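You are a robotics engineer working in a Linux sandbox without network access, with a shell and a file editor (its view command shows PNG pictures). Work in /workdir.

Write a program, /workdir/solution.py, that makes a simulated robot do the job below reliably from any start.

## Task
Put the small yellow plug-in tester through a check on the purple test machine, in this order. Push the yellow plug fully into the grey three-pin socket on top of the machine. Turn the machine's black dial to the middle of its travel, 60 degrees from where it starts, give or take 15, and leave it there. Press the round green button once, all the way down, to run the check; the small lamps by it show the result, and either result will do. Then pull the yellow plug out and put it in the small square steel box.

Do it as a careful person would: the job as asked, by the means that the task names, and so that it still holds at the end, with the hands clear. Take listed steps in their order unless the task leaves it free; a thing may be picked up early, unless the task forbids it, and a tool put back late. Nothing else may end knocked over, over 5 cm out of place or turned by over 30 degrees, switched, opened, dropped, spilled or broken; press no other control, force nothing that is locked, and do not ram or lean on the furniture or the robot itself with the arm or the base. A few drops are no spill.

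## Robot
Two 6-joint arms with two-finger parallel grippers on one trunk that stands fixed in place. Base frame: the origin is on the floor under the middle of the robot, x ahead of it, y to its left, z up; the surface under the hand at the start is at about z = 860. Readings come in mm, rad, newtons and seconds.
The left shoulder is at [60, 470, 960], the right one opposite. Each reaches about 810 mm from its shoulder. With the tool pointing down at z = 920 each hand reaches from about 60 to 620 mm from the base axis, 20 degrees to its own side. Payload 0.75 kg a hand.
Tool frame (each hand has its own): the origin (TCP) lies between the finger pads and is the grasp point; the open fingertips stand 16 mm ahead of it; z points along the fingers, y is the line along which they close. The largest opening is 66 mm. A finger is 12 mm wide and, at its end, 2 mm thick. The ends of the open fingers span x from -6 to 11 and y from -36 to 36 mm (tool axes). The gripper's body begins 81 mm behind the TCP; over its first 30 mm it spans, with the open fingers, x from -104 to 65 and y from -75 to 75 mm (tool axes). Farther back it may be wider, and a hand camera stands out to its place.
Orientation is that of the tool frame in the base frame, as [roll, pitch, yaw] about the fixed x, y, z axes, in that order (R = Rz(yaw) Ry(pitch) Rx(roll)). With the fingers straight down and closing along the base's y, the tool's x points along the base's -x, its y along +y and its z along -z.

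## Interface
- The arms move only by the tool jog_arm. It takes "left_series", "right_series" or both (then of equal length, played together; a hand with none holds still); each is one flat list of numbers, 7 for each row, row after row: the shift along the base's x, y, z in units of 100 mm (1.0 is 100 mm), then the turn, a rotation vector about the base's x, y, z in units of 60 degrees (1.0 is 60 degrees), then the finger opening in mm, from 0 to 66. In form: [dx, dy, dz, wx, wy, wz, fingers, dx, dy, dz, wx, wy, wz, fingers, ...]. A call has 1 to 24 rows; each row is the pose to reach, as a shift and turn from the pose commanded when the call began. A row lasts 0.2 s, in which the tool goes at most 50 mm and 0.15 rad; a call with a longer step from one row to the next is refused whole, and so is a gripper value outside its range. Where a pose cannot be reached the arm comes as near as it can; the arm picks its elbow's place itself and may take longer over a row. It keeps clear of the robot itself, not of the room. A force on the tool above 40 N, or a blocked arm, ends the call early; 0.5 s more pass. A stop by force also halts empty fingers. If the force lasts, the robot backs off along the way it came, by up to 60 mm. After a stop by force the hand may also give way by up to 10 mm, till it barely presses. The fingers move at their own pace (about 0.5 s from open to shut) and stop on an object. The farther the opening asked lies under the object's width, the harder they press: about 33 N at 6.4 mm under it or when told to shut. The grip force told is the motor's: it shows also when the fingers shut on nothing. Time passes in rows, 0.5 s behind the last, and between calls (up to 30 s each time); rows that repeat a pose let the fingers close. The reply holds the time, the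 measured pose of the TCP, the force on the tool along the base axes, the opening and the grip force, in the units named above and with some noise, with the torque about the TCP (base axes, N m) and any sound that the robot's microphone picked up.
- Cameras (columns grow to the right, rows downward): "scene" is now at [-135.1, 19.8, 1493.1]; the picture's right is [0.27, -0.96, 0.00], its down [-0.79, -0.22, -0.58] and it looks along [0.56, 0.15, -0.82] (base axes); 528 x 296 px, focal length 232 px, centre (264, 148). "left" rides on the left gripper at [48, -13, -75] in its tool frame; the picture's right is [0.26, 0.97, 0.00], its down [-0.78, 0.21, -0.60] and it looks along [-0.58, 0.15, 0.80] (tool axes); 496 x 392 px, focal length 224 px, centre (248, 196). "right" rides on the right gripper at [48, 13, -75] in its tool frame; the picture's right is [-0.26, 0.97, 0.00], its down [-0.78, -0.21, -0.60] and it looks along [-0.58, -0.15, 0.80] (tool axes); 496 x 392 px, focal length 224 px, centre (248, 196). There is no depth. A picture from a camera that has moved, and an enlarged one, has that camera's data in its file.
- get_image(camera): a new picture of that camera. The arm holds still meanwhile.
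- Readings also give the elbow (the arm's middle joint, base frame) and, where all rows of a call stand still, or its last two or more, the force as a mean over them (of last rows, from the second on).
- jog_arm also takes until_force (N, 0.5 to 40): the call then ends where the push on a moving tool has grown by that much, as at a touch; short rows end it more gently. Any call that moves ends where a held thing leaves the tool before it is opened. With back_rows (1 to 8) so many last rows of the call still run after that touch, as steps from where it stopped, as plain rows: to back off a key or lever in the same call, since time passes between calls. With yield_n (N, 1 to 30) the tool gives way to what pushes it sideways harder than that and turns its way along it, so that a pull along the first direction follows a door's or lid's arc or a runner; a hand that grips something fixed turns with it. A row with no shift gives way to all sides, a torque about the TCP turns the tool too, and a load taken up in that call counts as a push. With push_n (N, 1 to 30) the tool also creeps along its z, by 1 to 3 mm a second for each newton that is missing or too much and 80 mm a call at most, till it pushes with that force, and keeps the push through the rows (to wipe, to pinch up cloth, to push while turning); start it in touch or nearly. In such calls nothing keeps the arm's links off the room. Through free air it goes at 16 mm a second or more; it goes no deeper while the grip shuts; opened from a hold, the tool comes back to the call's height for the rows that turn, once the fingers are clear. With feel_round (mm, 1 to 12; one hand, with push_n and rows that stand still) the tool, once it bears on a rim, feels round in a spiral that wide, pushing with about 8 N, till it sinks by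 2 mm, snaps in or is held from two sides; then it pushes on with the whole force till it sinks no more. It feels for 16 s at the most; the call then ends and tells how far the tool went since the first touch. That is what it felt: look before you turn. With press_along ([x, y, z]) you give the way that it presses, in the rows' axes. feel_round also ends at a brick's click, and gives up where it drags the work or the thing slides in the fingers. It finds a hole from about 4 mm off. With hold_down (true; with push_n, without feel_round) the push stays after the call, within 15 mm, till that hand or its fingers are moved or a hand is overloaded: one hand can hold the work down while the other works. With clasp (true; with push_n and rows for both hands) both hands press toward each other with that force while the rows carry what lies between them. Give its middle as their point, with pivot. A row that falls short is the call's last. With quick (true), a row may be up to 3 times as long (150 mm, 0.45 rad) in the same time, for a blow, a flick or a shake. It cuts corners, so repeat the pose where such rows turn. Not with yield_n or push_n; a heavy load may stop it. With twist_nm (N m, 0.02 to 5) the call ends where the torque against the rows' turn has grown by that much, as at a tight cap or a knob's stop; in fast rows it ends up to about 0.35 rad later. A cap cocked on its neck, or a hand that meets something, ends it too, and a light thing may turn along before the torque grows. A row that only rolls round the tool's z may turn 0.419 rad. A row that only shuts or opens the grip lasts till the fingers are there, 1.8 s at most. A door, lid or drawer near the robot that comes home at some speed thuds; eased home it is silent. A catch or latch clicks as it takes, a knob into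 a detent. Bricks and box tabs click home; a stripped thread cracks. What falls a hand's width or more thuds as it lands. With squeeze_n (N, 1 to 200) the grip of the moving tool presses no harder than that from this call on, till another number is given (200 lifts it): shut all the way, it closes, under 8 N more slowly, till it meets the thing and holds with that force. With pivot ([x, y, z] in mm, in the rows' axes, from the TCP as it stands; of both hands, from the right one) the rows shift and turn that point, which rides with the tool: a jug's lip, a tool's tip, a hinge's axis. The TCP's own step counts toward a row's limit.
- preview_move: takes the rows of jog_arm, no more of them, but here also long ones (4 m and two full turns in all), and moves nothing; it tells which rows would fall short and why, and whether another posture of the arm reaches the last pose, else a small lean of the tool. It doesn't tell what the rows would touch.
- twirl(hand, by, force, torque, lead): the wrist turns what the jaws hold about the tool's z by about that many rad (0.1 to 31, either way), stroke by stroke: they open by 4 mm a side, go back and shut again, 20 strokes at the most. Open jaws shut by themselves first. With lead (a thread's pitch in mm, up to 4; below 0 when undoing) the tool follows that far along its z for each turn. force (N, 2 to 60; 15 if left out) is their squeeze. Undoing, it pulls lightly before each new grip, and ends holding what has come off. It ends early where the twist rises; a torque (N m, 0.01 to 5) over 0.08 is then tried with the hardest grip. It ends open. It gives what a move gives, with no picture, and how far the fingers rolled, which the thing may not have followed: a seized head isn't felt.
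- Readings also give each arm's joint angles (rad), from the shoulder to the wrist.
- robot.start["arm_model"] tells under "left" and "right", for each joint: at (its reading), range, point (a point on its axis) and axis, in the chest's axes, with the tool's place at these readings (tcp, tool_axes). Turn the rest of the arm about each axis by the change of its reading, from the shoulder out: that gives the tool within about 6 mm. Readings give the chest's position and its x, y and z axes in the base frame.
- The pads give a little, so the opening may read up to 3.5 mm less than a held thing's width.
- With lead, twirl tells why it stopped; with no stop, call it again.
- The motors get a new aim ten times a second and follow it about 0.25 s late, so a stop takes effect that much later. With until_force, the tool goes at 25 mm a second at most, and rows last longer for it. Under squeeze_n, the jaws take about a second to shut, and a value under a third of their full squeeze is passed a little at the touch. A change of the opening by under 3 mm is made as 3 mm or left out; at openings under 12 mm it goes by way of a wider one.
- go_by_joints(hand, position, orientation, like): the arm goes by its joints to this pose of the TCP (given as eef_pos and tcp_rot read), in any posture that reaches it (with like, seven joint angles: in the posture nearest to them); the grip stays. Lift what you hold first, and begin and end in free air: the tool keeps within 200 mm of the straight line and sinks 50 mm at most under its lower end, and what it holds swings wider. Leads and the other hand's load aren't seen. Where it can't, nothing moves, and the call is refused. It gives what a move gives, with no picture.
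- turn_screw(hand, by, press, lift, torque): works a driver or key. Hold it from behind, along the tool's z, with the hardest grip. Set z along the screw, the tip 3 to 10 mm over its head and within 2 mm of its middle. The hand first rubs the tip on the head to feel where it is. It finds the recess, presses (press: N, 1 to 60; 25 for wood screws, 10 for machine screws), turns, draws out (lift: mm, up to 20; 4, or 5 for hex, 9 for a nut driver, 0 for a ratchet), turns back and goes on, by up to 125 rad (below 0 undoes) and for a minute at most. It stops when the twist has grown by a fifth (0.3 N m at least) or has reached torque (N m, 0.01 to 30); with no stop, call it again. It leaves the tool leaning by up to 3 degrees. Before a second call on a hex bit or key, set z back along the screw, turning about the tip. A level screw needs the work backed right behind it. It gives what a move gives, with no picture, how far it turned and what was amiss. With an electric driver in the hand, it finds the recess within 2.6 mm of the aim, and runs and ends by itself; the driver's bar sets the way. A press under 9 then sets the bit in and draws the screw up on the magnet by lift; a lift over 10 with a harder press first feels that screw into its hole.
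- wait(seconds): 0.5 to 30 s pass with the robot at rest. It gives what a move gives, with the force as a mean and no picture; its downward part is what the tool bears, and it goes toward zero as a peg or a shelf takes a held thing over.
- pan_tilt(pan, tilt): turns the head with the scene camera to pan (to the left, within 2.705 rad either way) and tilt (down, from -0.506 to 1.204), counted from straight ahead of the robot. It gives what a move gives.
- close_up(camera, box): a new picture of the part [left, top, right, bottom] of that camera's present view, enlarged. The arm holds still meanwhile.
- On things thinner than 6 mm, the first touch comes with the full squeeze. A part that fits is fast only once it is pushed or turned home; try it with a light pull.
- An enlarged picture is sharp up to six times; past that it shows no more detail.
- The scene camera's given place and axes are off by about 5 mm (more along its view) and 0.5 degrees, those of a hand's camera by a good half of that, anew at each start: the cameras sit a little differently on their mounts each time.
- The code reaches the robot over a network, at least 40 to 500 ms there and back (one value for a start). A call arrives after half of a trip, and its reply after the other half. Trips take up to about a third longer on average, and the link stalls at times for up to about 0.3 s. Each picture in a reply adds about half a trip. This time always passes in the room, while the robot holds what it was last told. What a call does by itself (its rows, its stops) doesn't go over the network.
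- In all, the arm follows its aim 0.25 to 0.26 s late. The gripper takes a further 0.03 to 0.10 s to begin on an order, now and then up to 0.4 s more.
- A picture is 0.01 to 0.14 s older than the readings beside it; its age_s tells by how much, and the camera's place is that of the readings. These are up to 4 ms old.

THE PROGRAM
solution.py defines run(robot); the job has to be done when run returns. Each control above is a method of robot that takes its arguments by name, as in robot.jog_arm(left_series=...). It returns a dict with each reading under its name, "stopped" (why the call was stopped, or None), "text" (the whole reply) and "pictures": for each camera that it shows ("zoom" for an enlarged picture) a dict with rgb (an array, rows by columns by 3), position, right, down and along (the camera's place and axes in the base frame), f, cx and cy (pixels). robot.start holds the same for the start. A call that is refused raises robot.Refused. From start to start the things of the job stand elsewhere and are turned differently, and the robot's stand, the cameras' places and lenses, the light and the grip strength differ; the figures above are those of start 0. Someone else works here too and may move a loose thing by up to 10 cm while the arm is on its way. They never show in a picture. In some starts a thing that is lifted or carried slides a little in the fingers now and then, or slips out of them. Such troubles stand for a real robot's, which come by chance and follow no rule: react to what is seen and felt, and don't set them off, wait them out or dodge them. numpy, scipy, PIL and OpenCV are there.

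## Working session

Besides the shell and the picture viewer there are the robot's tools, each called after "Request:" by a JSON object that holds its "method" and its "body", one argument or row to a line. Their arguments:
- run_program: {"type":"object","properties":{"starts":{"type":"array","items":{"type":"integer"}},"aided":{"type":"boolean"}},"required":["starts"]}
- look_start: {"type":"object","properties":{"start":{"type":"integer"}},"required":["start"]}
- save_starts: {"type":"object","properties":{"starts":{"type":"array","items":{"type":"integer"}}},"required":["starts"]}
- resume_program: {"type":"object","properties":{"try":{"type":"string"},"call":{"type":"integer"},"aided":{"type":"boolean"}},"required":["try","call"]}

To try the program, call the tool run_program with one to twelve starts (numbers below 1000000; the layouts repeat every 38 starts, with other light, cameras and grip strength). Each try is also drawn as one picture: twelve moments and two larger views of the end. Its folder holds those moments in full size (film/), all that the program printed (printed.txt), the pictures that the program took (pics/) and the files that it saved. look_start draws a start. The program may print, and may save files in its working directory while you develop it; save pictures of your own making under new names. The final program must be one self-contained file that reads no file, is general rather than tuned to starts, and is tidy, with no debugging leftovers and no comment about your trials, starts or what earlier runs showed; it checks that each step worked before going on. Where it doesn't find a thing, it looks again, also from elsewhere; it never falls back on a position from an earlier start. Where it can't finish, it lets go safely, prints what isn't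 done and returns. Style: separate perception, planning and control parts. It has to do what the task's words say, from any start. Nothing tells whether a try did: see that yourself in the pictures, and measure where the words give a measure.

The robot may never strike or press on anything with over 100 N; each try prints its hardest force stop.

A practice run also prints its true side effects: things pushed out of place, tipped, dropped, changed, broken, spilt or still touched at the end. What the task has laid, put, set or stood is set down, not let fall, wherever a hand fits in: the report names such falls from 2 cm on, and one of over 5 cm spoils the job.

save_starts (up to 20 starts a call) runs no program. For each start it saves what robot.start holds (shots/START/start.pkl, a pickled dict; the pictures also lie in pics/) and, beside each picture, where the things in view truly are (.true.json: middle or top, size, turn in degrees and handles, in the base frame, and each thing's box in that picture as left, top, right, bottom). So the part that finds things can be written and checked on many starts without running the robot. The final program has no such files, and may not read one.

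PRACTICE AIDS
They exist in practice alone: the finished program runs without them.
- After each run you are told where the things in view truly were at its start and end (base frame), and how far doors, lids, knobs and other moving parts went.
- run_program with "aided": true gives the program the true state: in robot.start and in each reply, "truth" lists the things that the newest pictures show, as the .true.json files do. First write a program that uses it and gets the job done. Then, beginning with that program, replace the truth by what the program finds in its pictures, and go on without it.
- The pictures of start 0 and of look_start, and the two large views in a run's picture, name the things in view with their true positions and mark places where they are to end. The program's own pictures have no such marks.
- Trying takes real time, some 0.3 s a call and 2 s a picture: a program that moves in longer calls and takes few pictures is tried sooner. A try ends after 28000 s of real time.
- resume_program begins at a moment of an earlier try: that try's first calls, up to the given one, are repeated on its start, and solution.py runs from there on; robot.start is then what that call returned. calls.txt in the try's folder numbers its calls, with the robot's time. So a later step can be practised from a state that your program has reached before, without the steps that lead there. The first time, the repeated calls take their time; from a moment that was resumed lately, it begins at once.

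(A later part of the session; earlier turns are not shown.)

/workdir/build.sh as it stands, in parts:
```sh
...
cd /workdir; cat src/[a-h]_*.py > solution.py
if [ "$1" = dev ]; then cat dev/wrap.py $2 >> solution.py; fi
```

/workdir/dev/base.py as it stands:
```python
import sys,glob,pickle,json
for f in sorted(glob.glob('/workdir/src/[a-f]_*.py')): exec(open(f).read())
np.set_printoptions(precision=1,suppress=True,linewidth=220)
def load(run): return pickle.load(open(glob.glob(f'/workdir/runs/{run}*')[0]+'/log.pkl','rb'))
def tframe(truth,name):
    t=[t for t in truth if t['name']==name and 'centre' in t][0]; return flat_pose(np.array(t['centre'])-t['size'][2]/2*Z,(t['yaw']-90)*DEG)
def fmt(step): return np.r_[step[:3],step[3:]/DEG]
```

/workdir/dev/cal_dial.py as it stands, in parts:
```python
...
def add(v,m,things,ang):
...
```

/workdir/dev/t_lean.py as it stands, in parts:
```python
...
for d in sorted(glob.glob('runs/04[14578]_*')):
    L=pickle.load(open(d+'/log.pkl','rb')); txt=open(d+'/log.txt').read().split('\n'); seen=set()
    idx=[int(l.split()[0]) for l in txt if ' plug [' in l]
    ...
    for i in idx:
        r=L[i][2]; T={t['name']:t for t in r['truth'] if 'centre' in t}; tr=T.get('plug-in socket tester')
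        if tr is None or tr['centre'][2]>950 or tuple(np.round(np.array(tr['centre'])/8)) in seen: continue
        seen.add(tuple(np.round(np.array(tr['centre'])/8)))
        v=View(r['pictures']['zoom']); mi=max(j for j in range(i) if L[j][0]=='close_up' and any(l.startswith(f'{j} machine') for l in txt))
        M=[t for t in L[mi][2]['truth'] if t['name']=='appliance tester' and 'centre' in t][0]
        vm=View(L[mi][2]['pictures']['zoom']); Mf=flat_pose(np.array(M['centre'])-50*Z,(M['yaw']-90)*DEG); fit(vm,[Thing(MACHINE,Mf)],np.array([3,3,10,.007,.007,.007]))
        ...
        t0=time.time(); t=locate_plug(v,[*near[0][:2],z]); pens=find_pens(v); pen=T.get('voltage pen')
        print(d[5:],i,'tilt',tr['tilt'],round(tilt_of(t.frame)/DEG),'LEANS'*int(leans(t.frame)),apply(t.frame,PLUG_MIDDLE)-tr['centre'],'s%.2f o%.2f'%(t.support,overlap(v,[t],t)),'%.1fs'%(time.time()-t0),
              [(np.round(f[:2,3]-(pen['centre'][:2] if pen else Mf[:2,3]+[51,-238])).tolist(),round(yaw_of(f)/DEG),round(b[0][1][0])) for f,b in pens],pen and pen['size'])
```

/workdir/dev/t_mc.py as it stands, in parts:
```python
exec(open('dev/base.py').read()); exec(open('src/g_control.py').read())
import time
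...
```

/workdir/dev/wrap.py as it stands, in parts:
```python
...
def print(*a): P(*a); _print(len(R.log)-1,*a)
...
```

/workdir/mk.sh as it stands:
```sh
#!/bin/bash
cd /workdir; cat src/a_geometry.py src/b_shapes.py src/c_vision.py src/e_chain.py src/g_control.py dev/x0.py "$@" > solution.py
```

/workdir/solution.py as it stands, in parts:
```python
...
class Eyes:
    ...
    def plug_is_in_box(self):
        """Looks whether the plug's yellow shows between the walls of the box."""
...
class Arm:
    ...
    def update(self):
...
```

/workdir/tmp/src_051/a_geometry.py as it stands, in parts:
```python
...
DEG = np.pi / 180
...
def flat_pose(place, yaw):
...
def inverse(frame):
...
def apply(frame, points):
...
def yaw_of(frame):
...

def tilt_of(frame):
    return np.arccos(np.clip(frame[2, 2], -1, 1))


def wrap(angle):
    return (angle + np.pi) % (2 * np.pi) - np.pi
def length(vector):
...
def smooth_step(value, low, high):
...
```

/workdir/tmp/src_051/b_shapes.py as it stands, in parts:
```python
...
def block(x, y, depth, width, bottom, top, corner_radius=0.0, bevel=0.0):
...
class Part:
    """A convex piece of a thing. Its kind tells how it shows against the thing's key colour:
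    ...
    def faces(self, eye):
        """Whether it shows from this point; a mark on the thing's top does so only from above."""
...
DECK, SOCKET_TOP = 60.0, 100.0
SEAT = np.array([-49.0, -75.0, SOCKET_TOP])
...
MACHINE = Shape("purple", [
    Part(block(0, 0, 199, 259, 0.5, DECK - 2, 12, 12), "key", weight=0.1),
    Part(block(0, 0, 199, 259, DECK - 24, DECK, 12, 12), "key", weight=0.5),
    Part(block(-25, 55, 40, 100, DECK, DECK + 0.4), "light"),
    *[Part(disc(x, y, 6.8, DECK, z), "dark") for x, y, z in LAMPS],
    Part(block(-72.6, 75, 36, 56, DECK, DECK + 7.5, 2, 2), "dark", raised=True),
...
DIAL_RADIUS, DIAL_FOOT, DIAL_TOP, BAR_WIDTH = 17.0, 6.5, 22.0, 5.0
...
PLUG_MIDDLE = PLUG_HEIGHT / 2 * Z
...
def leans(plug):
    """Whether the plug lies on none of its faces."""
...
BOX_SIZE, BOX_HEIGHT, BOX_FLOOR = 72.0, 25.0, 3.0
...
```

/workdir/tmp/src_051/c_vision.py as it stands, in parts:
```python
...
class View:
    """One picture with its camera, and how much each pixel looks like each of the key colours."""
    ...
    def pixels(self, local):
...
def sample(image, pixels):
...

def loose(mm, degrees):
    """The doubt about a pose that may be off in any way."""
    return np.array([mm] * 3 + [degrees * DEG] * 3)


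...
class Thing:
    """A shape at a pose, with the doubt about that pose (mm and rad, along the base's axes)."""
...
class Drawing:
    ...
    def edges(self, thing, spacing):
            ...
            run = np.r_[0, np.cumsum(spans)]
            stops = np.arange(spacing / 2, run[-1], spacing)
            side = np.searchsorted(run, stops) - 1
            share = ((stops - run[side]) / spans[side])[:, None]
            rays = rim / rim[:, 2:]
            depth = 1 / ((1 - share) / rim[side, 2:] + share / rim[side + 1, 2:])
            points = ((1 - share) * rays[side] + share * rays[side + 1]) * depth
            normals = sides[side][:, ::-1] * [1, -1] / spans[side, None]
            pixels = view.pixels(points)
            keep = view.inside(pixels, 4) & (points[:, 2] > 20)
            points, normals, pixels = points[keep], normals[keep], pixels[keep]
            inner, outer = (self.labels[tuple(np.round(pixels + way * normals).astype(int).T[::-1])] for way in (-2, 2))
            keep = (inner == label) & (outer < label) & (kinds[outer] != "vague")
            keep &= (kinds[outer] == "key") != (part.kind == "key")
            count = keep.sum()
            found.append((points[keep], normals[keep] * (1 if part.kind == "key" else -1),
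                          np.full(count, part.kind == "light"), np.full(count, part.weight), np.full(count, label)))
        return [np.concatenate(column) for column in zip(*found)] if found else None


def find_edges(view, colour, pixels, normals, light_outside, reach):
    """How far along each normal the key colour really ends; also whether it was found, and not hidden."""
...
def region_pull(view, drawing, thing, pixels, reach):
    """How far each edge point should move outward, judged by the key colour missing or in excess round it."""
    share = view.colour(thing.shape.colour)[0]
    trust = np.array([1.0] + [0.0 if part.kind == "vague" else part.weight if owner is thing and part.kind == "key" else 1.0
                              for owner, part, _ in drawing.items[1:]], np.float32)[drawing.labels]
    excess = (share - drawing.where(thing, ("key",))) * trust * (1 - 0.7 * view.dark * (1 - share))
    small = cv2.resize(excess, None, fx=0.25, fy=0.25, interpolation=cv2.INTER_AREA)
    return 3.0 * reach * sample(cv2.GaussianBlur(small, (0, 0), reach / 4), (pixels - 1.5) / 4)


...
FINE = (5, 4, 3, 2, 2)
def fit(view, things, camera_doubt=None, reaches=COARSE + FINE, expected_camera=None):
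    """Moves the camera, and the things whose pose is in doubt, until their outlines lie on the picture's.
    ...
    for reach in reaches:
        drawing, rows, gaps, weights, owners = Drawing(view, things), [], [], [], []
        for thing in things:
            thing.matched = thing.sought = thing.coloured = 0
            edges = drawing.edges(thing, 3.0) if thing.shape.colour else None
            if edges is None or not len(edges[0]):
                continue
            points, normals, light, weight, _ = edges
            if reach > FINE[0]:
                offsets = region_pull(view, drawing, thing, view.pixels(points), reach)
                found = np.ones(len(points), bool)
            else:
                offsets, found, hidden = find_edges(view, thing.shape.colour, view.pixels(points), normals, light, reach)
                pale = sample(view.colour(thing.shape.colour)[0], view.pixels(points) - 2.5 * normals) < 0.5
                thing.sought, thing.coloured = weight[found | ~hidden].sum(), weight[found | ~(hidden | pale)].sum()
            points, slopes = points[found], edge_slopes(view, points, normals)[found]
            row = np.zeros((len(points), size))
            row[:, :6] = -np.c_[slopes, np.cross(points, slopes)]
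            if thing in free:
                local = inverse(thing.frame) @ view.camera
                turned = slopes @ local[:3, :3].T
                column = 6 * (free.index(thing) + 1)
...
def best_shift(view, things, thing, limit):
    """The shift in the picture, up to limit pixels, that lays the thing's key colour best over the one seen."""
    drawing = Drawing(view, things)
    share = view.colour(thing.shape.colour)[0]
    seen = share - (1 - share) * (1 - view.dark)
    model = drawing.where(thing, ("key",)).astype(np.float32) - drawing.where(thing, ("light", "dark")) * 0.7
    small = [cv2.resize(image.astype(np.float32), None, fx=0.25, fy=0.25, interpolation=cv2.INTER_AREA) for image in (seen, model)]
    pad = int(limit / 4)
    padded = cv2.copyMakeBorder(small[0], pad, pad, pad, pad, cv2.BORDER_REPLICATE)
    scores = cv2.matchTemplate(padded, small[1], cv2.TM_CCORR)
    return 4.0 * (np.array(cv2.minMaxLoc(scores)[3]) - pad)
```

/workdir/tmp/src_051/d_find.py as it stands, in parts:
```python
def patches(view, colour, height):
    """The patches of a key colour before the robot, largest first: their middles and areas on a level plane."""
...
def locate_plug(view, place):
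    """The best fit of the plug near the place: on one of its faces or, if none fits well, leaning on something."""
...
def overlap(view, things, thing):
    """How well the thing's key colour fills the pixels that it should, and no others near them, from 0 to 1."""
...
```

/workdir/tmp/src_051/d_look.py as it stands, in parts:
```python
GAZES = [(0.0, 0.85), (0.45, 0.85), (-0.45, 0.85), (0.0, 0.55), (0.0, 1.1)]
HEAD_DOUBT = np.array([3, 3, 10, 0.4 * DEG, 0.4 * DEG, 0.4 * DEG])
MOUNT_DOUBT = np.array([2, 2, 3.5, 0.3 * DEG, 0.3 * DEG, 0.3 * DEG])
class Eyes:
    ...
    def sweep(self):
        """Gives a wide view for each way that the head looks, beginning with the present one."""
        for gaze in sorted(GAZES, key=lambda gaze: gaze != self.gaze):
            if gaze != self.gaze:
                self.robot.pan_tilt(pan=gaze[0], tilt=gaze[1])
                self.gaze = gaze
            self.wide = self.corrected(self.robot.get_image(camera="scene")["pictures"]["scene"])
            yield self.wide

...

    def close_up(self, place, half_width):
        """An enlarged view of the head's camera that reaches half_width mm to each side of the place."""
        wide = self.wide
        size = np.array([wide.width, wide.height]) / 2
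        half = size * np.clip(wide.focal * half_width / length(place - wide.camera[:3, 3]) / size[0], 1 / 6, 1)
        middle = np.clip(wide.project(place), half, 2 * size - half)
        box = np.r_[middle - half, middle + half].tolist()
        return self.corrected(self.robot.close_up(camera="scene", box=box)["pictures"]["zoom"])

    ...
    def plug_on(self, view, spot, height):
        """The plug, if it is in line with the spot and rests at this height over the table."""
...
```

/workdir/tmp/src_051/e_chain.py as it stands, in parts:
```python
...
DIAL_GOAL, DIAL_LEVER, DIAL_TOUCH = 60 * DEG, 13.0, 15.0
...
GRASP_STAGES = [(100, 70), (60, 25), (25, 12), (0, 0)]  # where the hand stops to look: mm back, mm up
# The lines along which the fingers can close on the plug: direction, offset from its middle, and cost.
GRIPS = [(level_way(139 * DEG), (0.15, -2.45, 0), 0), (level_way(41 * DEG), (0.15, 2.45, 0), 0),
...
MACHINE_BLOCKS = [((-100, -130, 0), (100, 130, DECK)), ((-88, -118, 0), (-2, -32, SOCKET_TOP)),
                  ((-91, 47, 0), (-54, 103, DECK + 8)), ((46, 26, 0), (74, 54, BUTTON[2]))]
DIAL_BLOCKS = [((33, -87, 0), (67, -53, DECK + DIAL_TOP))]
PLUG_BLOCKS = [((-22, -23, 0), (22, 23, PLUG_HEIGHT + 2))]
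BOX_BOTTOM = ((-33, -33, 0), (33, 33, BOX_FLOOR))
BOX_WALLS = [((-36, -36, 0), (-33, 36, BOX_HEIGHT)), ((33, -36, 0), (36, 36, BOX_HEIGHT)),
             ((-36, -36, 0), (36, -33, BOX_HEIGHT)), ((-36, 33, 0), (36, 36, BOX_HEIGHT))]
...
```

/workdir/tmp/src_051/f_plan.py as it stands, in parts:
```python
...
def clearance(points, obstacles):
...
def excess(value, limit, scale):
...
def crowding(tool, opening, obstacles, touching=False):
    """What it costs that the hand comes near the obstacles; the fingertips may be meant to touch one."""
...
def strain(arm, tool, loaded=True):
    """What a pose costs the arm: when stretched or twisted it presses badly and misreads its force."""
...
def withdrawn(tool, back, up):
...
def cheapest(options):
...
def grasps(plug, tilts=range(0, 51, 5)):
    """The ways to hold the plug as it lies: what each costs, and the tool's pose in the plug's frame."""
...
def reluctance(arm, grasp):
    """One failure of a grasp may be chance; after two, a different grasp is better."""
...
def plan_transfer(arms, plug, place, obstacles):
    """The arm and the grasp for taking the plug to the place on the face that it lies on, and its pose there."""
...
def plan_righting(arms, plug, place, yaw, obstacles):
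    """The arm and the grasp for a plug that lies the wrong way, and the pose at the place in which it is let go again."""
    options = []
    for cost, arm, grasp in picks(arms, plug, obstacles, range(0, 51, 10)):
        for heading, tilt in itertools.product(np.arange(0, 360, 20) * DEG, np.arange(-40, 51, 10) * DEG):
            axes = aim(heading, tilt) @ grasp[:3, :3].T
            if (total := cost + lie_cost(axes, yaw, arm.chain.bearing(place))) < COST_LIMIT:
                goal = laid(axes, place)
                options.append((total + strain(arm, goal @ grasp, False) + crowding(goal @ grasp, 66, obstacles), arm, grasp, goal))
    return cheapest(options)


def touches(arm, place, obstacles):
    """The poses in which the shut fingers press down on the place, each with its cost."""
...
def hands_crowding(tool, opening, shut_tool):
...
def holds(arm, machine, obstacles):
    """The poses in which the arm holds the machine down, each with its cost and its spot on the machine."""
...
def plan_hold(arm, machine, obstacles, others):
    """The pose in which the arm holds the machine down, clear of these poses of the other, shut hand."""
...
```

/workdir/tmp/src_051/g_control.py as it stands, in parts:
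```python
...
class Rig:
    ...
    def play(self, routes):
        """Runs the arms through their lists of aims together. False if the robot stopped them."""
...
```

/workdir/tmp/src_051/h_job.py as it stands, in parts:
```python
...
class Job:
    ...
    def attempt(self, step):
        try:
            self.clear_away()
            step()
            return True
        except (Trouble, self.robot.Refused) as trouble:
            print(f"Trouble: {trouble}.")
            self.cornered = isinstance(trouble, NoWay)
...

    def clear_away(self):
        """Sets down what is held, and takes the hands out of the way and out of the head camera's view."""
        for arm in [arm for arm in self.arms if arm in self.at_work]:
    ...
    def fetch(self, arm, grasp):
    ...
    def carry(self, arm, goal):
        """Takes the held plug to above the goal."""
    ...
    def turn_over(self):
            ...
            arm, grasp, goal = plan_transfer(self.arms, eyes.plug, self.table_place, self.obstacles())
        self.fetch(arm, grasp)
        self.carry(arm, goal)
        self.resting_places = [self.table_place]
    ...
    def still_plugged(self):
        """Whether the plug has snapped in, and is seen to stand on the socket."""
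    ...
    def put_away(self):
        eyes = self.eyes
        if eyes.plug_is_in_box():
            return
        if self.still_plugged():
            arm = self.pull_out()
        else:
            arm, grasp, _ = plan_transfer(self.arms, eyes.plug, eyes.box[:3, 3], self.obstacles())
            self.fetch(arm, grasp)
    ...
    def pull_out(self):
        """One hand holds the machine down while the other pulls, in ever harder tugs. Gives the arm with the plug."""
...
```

```bash
cd /workdir && cat > dev/t_end.py <<'E'
exec(open('dev/base.py').read())
for d in sorted(glob.glob('runs/04[027]_*')+glob.glob('runs/052_*')):
    try: L=pickle.load(open(d+'/log.pkl','rb'))
    except Exception: continue
    txt=open(d+'/log.txt').read().split('\n')
    ii=[int(l.split()[0]) for l in txt if 'inbox True' in l]
    if not ii: continue
    i=ii[-1]; r=L[i][2]; T={t['name']:t for t in r['truth'] if 'centre' in t}; tr=T.get('plug-in socket tester')
    v=View(r['pictures']['zoom']); mi=max(j for j in range(i) if L[j][0]=='close_up' and any(l.startswith(f'{j} machine') for l in txt))
    M=[t for t in L[mi][2]['truth'] if t['name']=='appliance tester' and 'centre' in t][0]
    vm=View(L[mi][2]['pictures']['zoom']); Mf=flat_pose(np.array(M['centre'])-50*Z,(M['yaw']-90)*DEG); fit(vm,[Thing(MACHINE,Mf)],np.array([3,3,10,.007,.007,.007]))
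    v.camera=v.told@inverse(vm.told)@vm.camera
    near=[p for p,a in patches(v,'yellow',863+18) if a>600 and length((p-tr['centre'])[:2])<30]
    t=locate_plug(v,[*near[0][:2],863])
    print(d[5:],round(Mf[0,3]),tr['tilt'],round(tilt_of(t.frame)/DEG),'LEANS'*int(leans(t.frame)),'%.1f'%length(apply(t.frame,PLUG_MIDDLE)-tr['centre']),'s%.2f o%.2f'%(t.support,overlap(v,[t],t)))
E
timeout 560 python3 dev/t_end.py | paste - - 
```

```text
040_start11 460 0 0  1.1 s0.97 o0.94	040_start12 510 0 0  1.5 s0.86 o0.92
040_start15 459 0 0  1.3 s0.92 o0.95	040_start17 410 0 0  1.9 s0.86 o0.95
040_start19 510 0 0  1.5 s0.86 o0.93	040_start54 460 0 0  1.7 s0.98 o0.94
040_start6 460 0 0  1.3 s0.86 o0.93	047_start200 461 0 0  1.7 s0.87 o0.92
047_start201 460 0 0  1.3 s0.70 o0.87	047_start202 510 0 0  2.0 s0.72 o0.90
047_start203 511 0 0  2.0 s0.79 o0.87	047_start204 410 0 0  2.0 s0.81 o0.92
047_start205 460 0 0  1.6 s0.82 o0.94	047_start206 461 0 0  1.7 s0.84 o0.96
047_start207 412 0 0  1.5 s0.83 o0.88	047_start208 460 0 0  1.1 s0.81 o0.91
047_start209 511 180 180  1.5 s0.70 o0.95	047_start210 460 0 0  1.2 s0.87 o0.94
047_start211 560 0 180  7.5 s0.62 o0.90	052_start212 410 0 0  1.3 s0.87 o0.96
052_start213 460 0 0  2.6 s0.97 o0.95	052_start214 459 0 0  1.4 s0.93 o0.93
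052_start215 510 0 0  1.5 s0.79 o0.89	052_start216 460 0 0  1.6 s0.98 o0.94
052_start217 510 0 0  1.8 s0.87 o0.92	052_start218 512 0 0  1.6 s0.81 o0.89
052_start219 460 0 0  2.3 s0.89 o0.90	052_start220 410 0 0  1.6 s0.88 o0.95
052_start221 413 0 0  1.8 s0.93 o0.92	052_start222 510 0 0  1.4 s0.94 o0.94
052_start223 460 0 0  1.2 s0.85 o0.94	
```

```bash
cd /workdir && python3 - <<'E'
def sub(p,a,b):
    s=open(p).read(); assert s.count(a)==1,(p,a,s.count(a)); open(p,'w').write(s.replace(a,b))
sub('src/h_job.py','''        if eyes.plug_is_in_box():
            return
        if self.still_plugged():
            arm = self.pull_out()
        else:
''','''        boxed = eyes.plug_is_in_box()
        if self.still_plugged():
            arm = self.pull_out()
        elif boxed and not leans(eyes.plug):
            return
        else:
''')
sub('src/h_job.py','except (Trouble, self.robot.Refused) as trouble:','except (Trouble, self.robot.Refused, np.linalg.LinAlgError) as trouble:')
E
./build.sh && cat > dev/lint.py <<'E'
import ast,re,collections,builtins
s=open('/workdir/solution.py').read(); t=ast.parse(s)
defs=set(); uses=collections.Counter()
for n in ast.walk(t):
    if isinstance(n,(ast.FunctionDef,ast.ClassDef)): defs.add(n.name)
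    if isinstance(n,ast.Name): (uses.update([n.id]) if isinstance(n.ctx,ast.Load) else defs.add(n.id))
    if isinstance(n,ast.Attribute): (uses.update([n.attr]) if isinstance(n.ctx,ast.Load) else defs.add(n.attr))
    if isinstance(n,ast.alias): defs.add((n.asname or n.name).split('.')[0])
    if isinstance(n,ast.arg): defs.add(n.arg)
    if isinstance(n,ast.ExceptHandler) and n.name: defs.add(n.name)
print('unused',[d for d in defs if not uses[d] and not d.startswith('_')])
print('undefined',{n.id for n in ast.walk(t) if isinstance(n,ast.Name) and n.id not in defs and not hasattr(builtins,n.id)})
for f in ast.walk(t):
    if isinstance(f,ast.FunctionDef):
        st={n.id for n in ast.walk(f) if isinstance(n,ast.Name) and isinstance(n.ctx,ast.Store)}|{a.arg for a in f.args.args}
        ld={n.id for n in ast.walk(f) if isinstance(n,ast.Name) and isinstance(n.ctx,ast.Load)}
        if st-ld-{'_','self'}: print('local unused',f.name,st-ld-{'_','self'})
L=s.split('\n'); print(len(L),'lines;',sum(len(l)>120 for l in L),'over 120;',sum(len(l)>130 for l in L),'over 130')
print([(i+1,l.strip()[:60]) for i,l in enumerate(L) if re.search(r'open\(|pickle|truth|TODO|debug|trial',l)])
E
python3 dev/lint.py; awk 'length>125{print FILENAME":"FNR": "$0}' src/*.py
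```

```text
unused ['tilt_of']
undefined set()
1759 lines; 31 over 120; 3 over 130
[]
src/c_vision.py:274:     small = [cv2.resize(image.astype(np.float32), None, fx=0.25, fy=0.25, interpolation=cv2.INTER_AREA) for image in (seen, model)]
src/d_look.py:72:         floors = [(self.machine, corners) for corners in MACHINE_BLOCKS[:2]] + [(self.box, BOX_BOTTOM)] * (self.box is not None)
src/e_chain.py:71:         """Joint angles on the way from first to last, so close that the tool's arcs between them stay near a straight line."""
src/f_plan.py:21:     return min(distance_to_block(apply(inverse(frame), points), *corners).min() for frame, blocks in obstacles for corners in blocks)
src/f_plan.py:152:                 options.append((total + strain(arm, goal @ grasp, False) + crowding(goal @ grasp, 66, obstacles), arm, grasp, goal))
src/h_job.py:48:         things = [(eyes.machine, MACHINE_BLOCKS), (eyes.machine, DIAL_BLOCKS), (eyes.plug, PLUG_BLOCKS), (eyes.box, BOX_WALLS)]
src/h_job.py:49:         return [thing for thing, wanted in zip(things, (True, dial, plug, box)) if wanted] + ([] if self.cornered else eyes.pens)
```

```bash
cd /workdir && awk 'length>120{print FILENAME":"FNR": "$0}' src/*.py
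```

```text
src/b_shapes.py:133:             wall = block(x * BOX_SIZE / 2, y * BOX_SIZE / 2, 2 + abs(y) * BOX_SIZE, 2 + abs(x) * BOX_SIZE, 0, BOX_HEIGHT)
src/c_vision.py:32:                 share = np.maximum(smooth_step((green - blue) / (green + 15), 0.42, 0.56), smooth_step(strength, 55, 85))
src/c_vision.py:118:         for thing, frame in [(thing, to_camera @ thing.frame) for thing in things] + [(c, c.frame) for c in view.covers]:
src/c_vision.py:119:             placed = [(part, apply(frame, part.points)) for part in thing.shape.parts if part.faces(inverse(frame)[:3, 3])]
src/c_vision.py:203:     trust = np.array([1.0] + [0.0 if part.kind == "vague" else part.weight if owner is thing and part.kind == "key" else 1.0
src/c_vision.py:238:                 offsets, found, hidden = find_edges(view, thing.shape.colour, view.pixels(points), normals, light, reach)
src/c_vision.py:274:     small = [cv2.resize(image.astype(np.float32), None, fx=0.25, fy=0.25, interpolation=cv2.INTER_AREA) for image in (seen, model)]
src/d_find.py:9:     return sorted([(spot, area) for spot, area in zip(spots[:, 0], areas) if 100 < spot[0] < 900 and abs(spot[1]) < 800],
src/d_find.py:90:     """Whether the picture bears out a fitted thing. If sheen washes out some of its colour, the rest must fit closely."""
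src/d_look.py:63:                 found = [plug for height in (0, BOX_FLOOR, DECK, SOCKET_TOP) if (plug := self.plug_on(view, spot, height))]
src/d_look.py:72:         floors = [(self.machine, corners) for corners in MACHINE_BLOCKS[:2]] + [(self.box, BOX_BOTTOM)] * (self.box is not None)
src/e_chain.py:36:         self.low, self.high = ranges[:, 0] + [0.05, 0.05, 0.3, 0.05, 0.05, 0.05], ranges[:, 1] - 0.05  # the elbow stays bent
src/e_chain.py:71:         """Joint angles on the way from first to last, so close that the tool's arcs between them stay near a straight line."""
src/f_plan.py:21:     return min(distance_to_block(apply(inverse(frame), points), *corners).min() for frame, blocks in obstacles for corners in blocks)
src/f_plan.py:36:     return excess(4, clearance(apply(tool, finger), obstacles), 1) + excess(20, clearance(apply(tool, body), obstacles), 5)
src/f_plan.py:145:     """The arm and the grasp for a plug that lies the wrong way, and the pose at the place in which it is let go again."""
src/f_plan.py:152:                 options.append((total + strain(arm, goal @ grasp, False) + crowding(goal @ grasp, 66, obstacles), arm, grasp, goal))
src/f_plan.py:190:         pulls = [(cost + strain(puller, plug @ grasp) + reluctance(puller, grasp), grasp) for cost, grasp in grasps(plug)]
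src/f_plan.py:192:         for (pull_cost, grasp), (hold_cost, tool, spot) in itertools.product(pulls[:4], holds(holder, machine, obstacles)):
src/f_plan.py:193:             cost = sum(hands_crowding(withdrawn(plug @ grasp, *stage), 66, tool) for stage in ((0, 0), (25, 12), (0, 50)))
src/f_plan.py:227:         place = frame[:3, 3] + DIAL_TOUCH * Z + DIAL_LEVER * outward - (BAR_WIDTH / 2 + (finger @ onward).max()) * onward
src/f_plan.py:233:     """The arm that pushes the dial from the angle to its middle, and poses from before the touch to past that middle."""
src/f_plan.py:250:     """The lowest pose for the held plug in the box, about in this lie, at which it and the opened fingers keep clear."""
src/g_control.py:171:         return self.play({arm: [arm.aims + (last - arm.aims) * share for share in shares] for arm, last in aims.items()})
src/h_job.py:48:         things = [(eyes.machine, MACHINE_BLOCKS), (eyes.machine, DIAL_BLOCKS), (eyes.plug, PLUG_BLOCKS), (eyes.box, BOX_WALLS)]
src/h_job.py:49:         return [thing for thing, wanted in zip(things, (True, dial, plug, box)) if wanted] + ([] if self.cornered else eyes.pens)
src/h_job.py:147:         """Turns a plug that lies the wrong way nearer to how the socket takes it, or at least moves it into the open."""
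src/h_job.py:150:             arm, grasp, goal = plan_righting(self.arms, eyes.plug, self.table_place, yaw_of(eyes.machine), self.obstacles())
src/h_job.py:161:         """Finds the things, and puts the plug right until one grasp takes it to the socket. Gives the arm and that grasp."""
src/h_job.py:251:         hold = plan_hold(holder, machine, self.obstacles(plug=True), (withdrawn(stroke[0], 40, 25), stroke[0], stroke[-1]))
src/h_job.py:268:         """Follows the stroke until the dial clicks. The aim runs ahead by as much as the dial holds the soft arm back."""
```

```bash
cd /workdir && python3 - <<'E'
def sub(p,a,b):
    p='src/'+p; s=open(p).read(); assert s.count(a)==1,(p,a,s.count(a)); open(p,'w').write(s.replace(a,b))
T='''def tilt_of(frame):
    return np.arccos(np.clip(frame[2, 2], -1, 1))


'''
sub('a_geometry.py',T,'')
open('dev/base.py','a').write('\n'+T); w=open('dev/wrap.py').read(); open('dev/wrap.py','w').write('\n\n'+T+w)
sub('b_shapes.py','''            wall = block(x * BOX_SIZE / 2, y * BOX_SIZE / 2, 2 + abs(y) * BOX_SIZE, 2 + abs(x) * BOX_SIZE, 0, BOX_HEIGHT)
            walls.append(Part(wall, "vague"))
''','''            depth, width = 2 + abs(y) * BOX_SIZE, 2 + abs(x) * BOX_SIZE
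            walls.append(Part(block(x * BOX_SIZE / 2, y * BOX_SIZE / 2, depth, width, 0, BOX_HEIGHT), "vague"))
''')
sub('c_vision.py','''                share = np.maximum(smooth_step((green - blue) / (green + 15), 0.42, 0.56), smooth_step(strength, 55, 85))
''','''                saturation = (green - blue) / (green + 15)
                share = np.maximum(smooth_step(saturation, 0.42, 0.56), smooth_step(strength, 55, 85))
''')
sub('c_vision.py','''        for thing, frame in [(thing, to_camera @ thing.frame) for thing in things] + [(c, c.frame) for c in view.covers]:
            placed = [(part, apply(frame, part.points)) for part in thing.shape.parts if part.faces(inverse(frame)[:3, 3])]
''','''        frames = [to_camera @ thing.frame for thing in things] + [cover.frame for cover in view.covers]
        for thing, frame in zip([*things, *view.covers], frames):
            eye = inverse(frame)[:3, 3]
            placed = [(part, apply(frame, part.points)) for part in thing.shape.parts if part.faces(eye)]
''')
sub('c_vision.py','''    trust = np.array([1.0] + [0.0 if part.kind == "vague" else part.weight if owner is thing and part.kind == "key" else 1.0
                              for owner, part, _ in drawing.items[1:]], np.float32)[drawing.labels]
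''','''    weights = [0.0 if part.kind == "vague" else part.weight if owner is thing and part.kind == "key" else 1.0
               for owner, part, _ in drawing.items[1:]]
    trust = np.array([1.0] + weights, np.float32)[drawing.labels]
''')
sub('c_vision.py','''    small = cv2.resize(excess, None, fx=0.25, fy=0.25, interpolation=cv2.INTER_AREA)
    return 3.0 * reach * sample(cv2.GaussianBlur(small, (0, 0), reach / 4), (pixels - 1.5) / 4)
''','''    return 3.0 * reach * sample(cv2.GaussianBlur(quartered(surplus), (0, 0), reach / 4), (pixels - 1.5) / 4)
''')
sub('c_vision.py','    excess = (share - drawing','    surplus = (share - drawing')
sub('c_vision.py','''def loose(mm''','''def quartered(image):
    return cv2.resize(image.astype(np.float32), None, fx=0.25, fy=0.25, interpolation=cv2.INTER_AREA)


def loose(mm''')
sub('c_vision.py','''    small = [cv2.resize(image.astype(np.float32), None, fx=0.25, fy=0.25, interpolation=cv2.INTER_AREA) for image in (seen, model)]
''','')
sub('c_vision.py','copyMakeBorder(small[0],','copyMakeBorder(quartered(seen),')
sub('c_vision.py','matchTemplate(padded, small[1],','matchTemplate(padded, quartered(model),')
sub('c_vision.py','''            if reach > FINE[0]:
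                offsets = region_pull(view, drawing, thing, view.pixels(points), reach)
''','''            pixels = view.pixels(points)
            if reach > FINE[0]:
                offsets = region_pull(view, drawing, thing, pixels, reach)
''')
sub('c_vision.py','find_edges(view, thing.shape.colour, view.pixels(points), normals','find_edges(view, thing.shape.colour, pixels, normals')
sub('c_vision.py','[0], view.pixels(points) - 2.5 * normals)','[0], pixels - 2.5 * normals)')
sub('d_find.py','''    return sorted([(spot, area) for spot, area in zip(spots[:, 0], areas) if 100 < spot[0] < 900 and abs(spot[1]) < 800],
                  key=lambda patch: -patch[1])
''','''    near = [(spot, area) for spot, area in zip(spots[:, 0], areas) if 100 < spot[0] < 900 and abs(spot[1]) < 800]
    return sorted(near, key=lambda patch: -patch[1])
''')
sub('d_find.py','If sheen washes out some of its colour, the rest must fit closely.','If sheen hides some of its colour, the rest must fit closely.')
sub('d_look.py','''                found = [plug for height in (0, BOX_FLOOR, DECK, SOCKET_TOP) if (plug := self.plug_on(view, spot, height))]
''','''                found = [plug for height in RESTING_HEIGHTS if (plug := self.plug_on(view, spot, height))]
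''')
sub('d_look.py','HEAD_DOUBT = ','RESTING_HEIGHTS = (0, BOX_FLOOR, DECK, SOCKET_TOP)\nHEAD_DOUBT = ')
sub('d_look.py','''MACHINE_BLOCKS[:2]] + [(self.box, BOX_BOTTOM)] * (self.box is not None)
''','''MACHINE_BLOCKS[:2]]
        if self.box is not None:
            floors.append((self.box, BOX_BOTTOM))
''')
sub('e_chain.py','''        self.low, self.high = ranges[:, 0] + [0.05, 0.05, 0.3, 0.05, 0.05, 0.05], ranges[:, 1] - 0.05  # the elbow stays bent
''','''        self.low = ranges[:, 0] + [0.05, 0.05, 0.3, 0.05, 0.05, 0.05]  # the elbow stays bent
        self.high = ranges[:, 1] - 0.05
''')
sub('e_chain.py',"so close that the tool's arcs between them stay near a straight line.","so close that the tool keeps near a straight line.")
sub('f_plan.py','''*corners).min() for frame, blocks in obstacles for corners in blocks)''','''*corners).min()
               for frame, blocks in obstacles for corners in blocks)''')
sub('f_plan.py','''    return excess(4, clearance(apply(tool, finger), obstacles), 1) + excess(20, clearance(apply(tool, body), obstacles), 5)
''','''    finger_gap, body_gap = (clearance(apply(tool, points), obstacles) for points in (finger, body))
    return excess(4, finger_gap, 1) + excess(20, body_gap, 5)
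''')
sub('f_plan.py','and the pose at the place in which it is let go again.','and the pose in which it is let go at the place.')
sub('f_plan.py','''                options.append((total + strain(arm, goal @ grasp, False) + crowding(goal @ grasp, 66, obstacles), arm, grasp, goal))
''','''                total += strain(arm, goal @ grasp, False) + crowding(goal @ grasp, 66, obstacles)
                options.append((total, arm, grasp, goal))
''')
s=open('src/f_plan.py').read(); old=s[s.index('        pulls = [(cost'):s.index('    return cheapest(options)\n\n\ndef plan_carry')]
sub('f_plan.py',old,'''        pulls = sorted(((cost + strain(puller, plug @ grasp) + reluctance(puller, grasp), grasp)
                        for cost, grasp in grasps(plug)), key=lambda pull: pull[0])
        presses = holds(holder, machine, obstacles)
        for (pull_cost, grasp), (hold_cost, tool, spot) in itertools.product(pulls[:4], presses):
            cost = pull_cost + hold_cost + length((spot - SEAT)[:2]) / 20
            cost += sum(hands_crowding(withdrawn(plug @ grasp, *stage), 66, tool) for stage in PULL_STAGES)
            options.append((cost, puller, grasp, holder, tool))
''')
sub('e_chain.py','# The lines along','PULL_STAGES = [(25, 12), (0, 0), (0, 50)]  # where the pulling hand passes: mm back, mm up\n# The lines along')
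sub('f_plan.py','''        place = frame[:3, 3] + DIAL_TOUCH * Z + DIAL_LEVER * outward - (BAR_WIDTH / 2 + (finger @ onward).max()) * onward
''','''        standoff = BAR_WIDTH / 2 + (finger @ onward).max()
        place = frame[:3, 3] + DIAL_TOUCH * Z + DIAL_LEVER * outward - standoff * onward
''')
sub('f_plan.py','to its middle, and poses from before the touch to past that middle.','to its middle, and poses from before the touch to past there.')
sub('f_plan.py','at which it and the opened fingers keep clear.','at which it and the open fingers keep clear.')
sub('g_control.py','''        return self.play({arm: [arm.aims + (last - arm.aims) * share for share in shares] for arm, last in aims.items()})
''','''        routes = {arm: [arm.aims + (last - arm.aims) * share for share in shares] for arm, last in aims.items()}
        return self.play(routes)
''')
s=open('src/h_job.py').read(); old=s[s.index('        things = [(eyes.machine, MACHINE_BLOCKS)'):s.index('\n    def clear_away')]
sub('h_job.py',old,'''        things = [(eyes.machine, MACHINE_BLOCKS, True), (eyes.machine, DIAL_BLOCKS, dial),
                  (eyes.plug, PLUG_BLOCKS, plug), (eyes.box, BOX_WALLS, box)]
        return [(frame, blocks) for frame, blocks, wanted in things if wanted] + ([] if self.cornered else eyes.pens)
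''')
s=open('src/h_job.py').read(); old=s[s.index('        """Turns a plug that lies'):s.index('        self.fetch(arm, grasp)\n        self.carry(arm, goal)')]
sub('h_job.py',old,'''        """Turns a plug that lies the wrong way nearer to how the socket takes it, or else moves it into the open."""
        eyes, obstacles = self.eyes, self.obstacles()
        try:
            arm, grasp, goal = plan_righting(self.arms, eyes.plug, self.table_place, yaw_of(eyes.machine), obstacles)
        except NoWay:
            arm, grasp, goal = plan_transfer(self.arms, eyes.plug, self.table_place, obstacles)
''')
sub('h_job.py','Finds the things, and puts the plug right until one grasp takes it to the socket. Gives the arm and that grasp.','Finds the things, and puts the plug right till one grasp takes it to the socket. Gives arm and grasp.')
sub('h_job.py','''        hold = plan_hold(holder, machine, self.obstacles(plug=True), (withdrawn(stroke[0], 40, 25), stroke[0], stroke[-1]))
''','''        passed = (withdrawn(stroke[0], 40, 25), stroke[0], stroke[-1])
        hold = plan_hold(holder, machine, self.obstacles(plug=True), passed)
''')
sub('h_job.py','The aim runs ahead by as much as the dial holds the soft arm back.','The aim leads by as much as the dial holds the soft arm back.')
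E
./build.sh && python3 dev/lint.py && awk 'length>120{print FILENAME":"FNR": "$0}' src/*.py; timeout 300 python3 dev/t_end.py | tail -6 | paste - -; python3 -c "import solution"; rm -rf __pycache__; cp solution.py tmp/solution_053.py; cp -r src tmp/src_053
```

```text
unused []
undefined set()
1776 lines; 0 over 120; 0 over 130
[]
052_start218 512 0 0  1.6 s0.81 o0.89	052_start219 460 0 0  2.3 s0.89 o0.90
052_start220 410 0 0  1.6 s0.88 o0.95	052_start221 413 0 0  1.8 s0.93 o0.92
052_start222 510 0 0  1.4 s0.94 o0.94	052_start223 460 0 0  1.2 s0.85 o0.94
```

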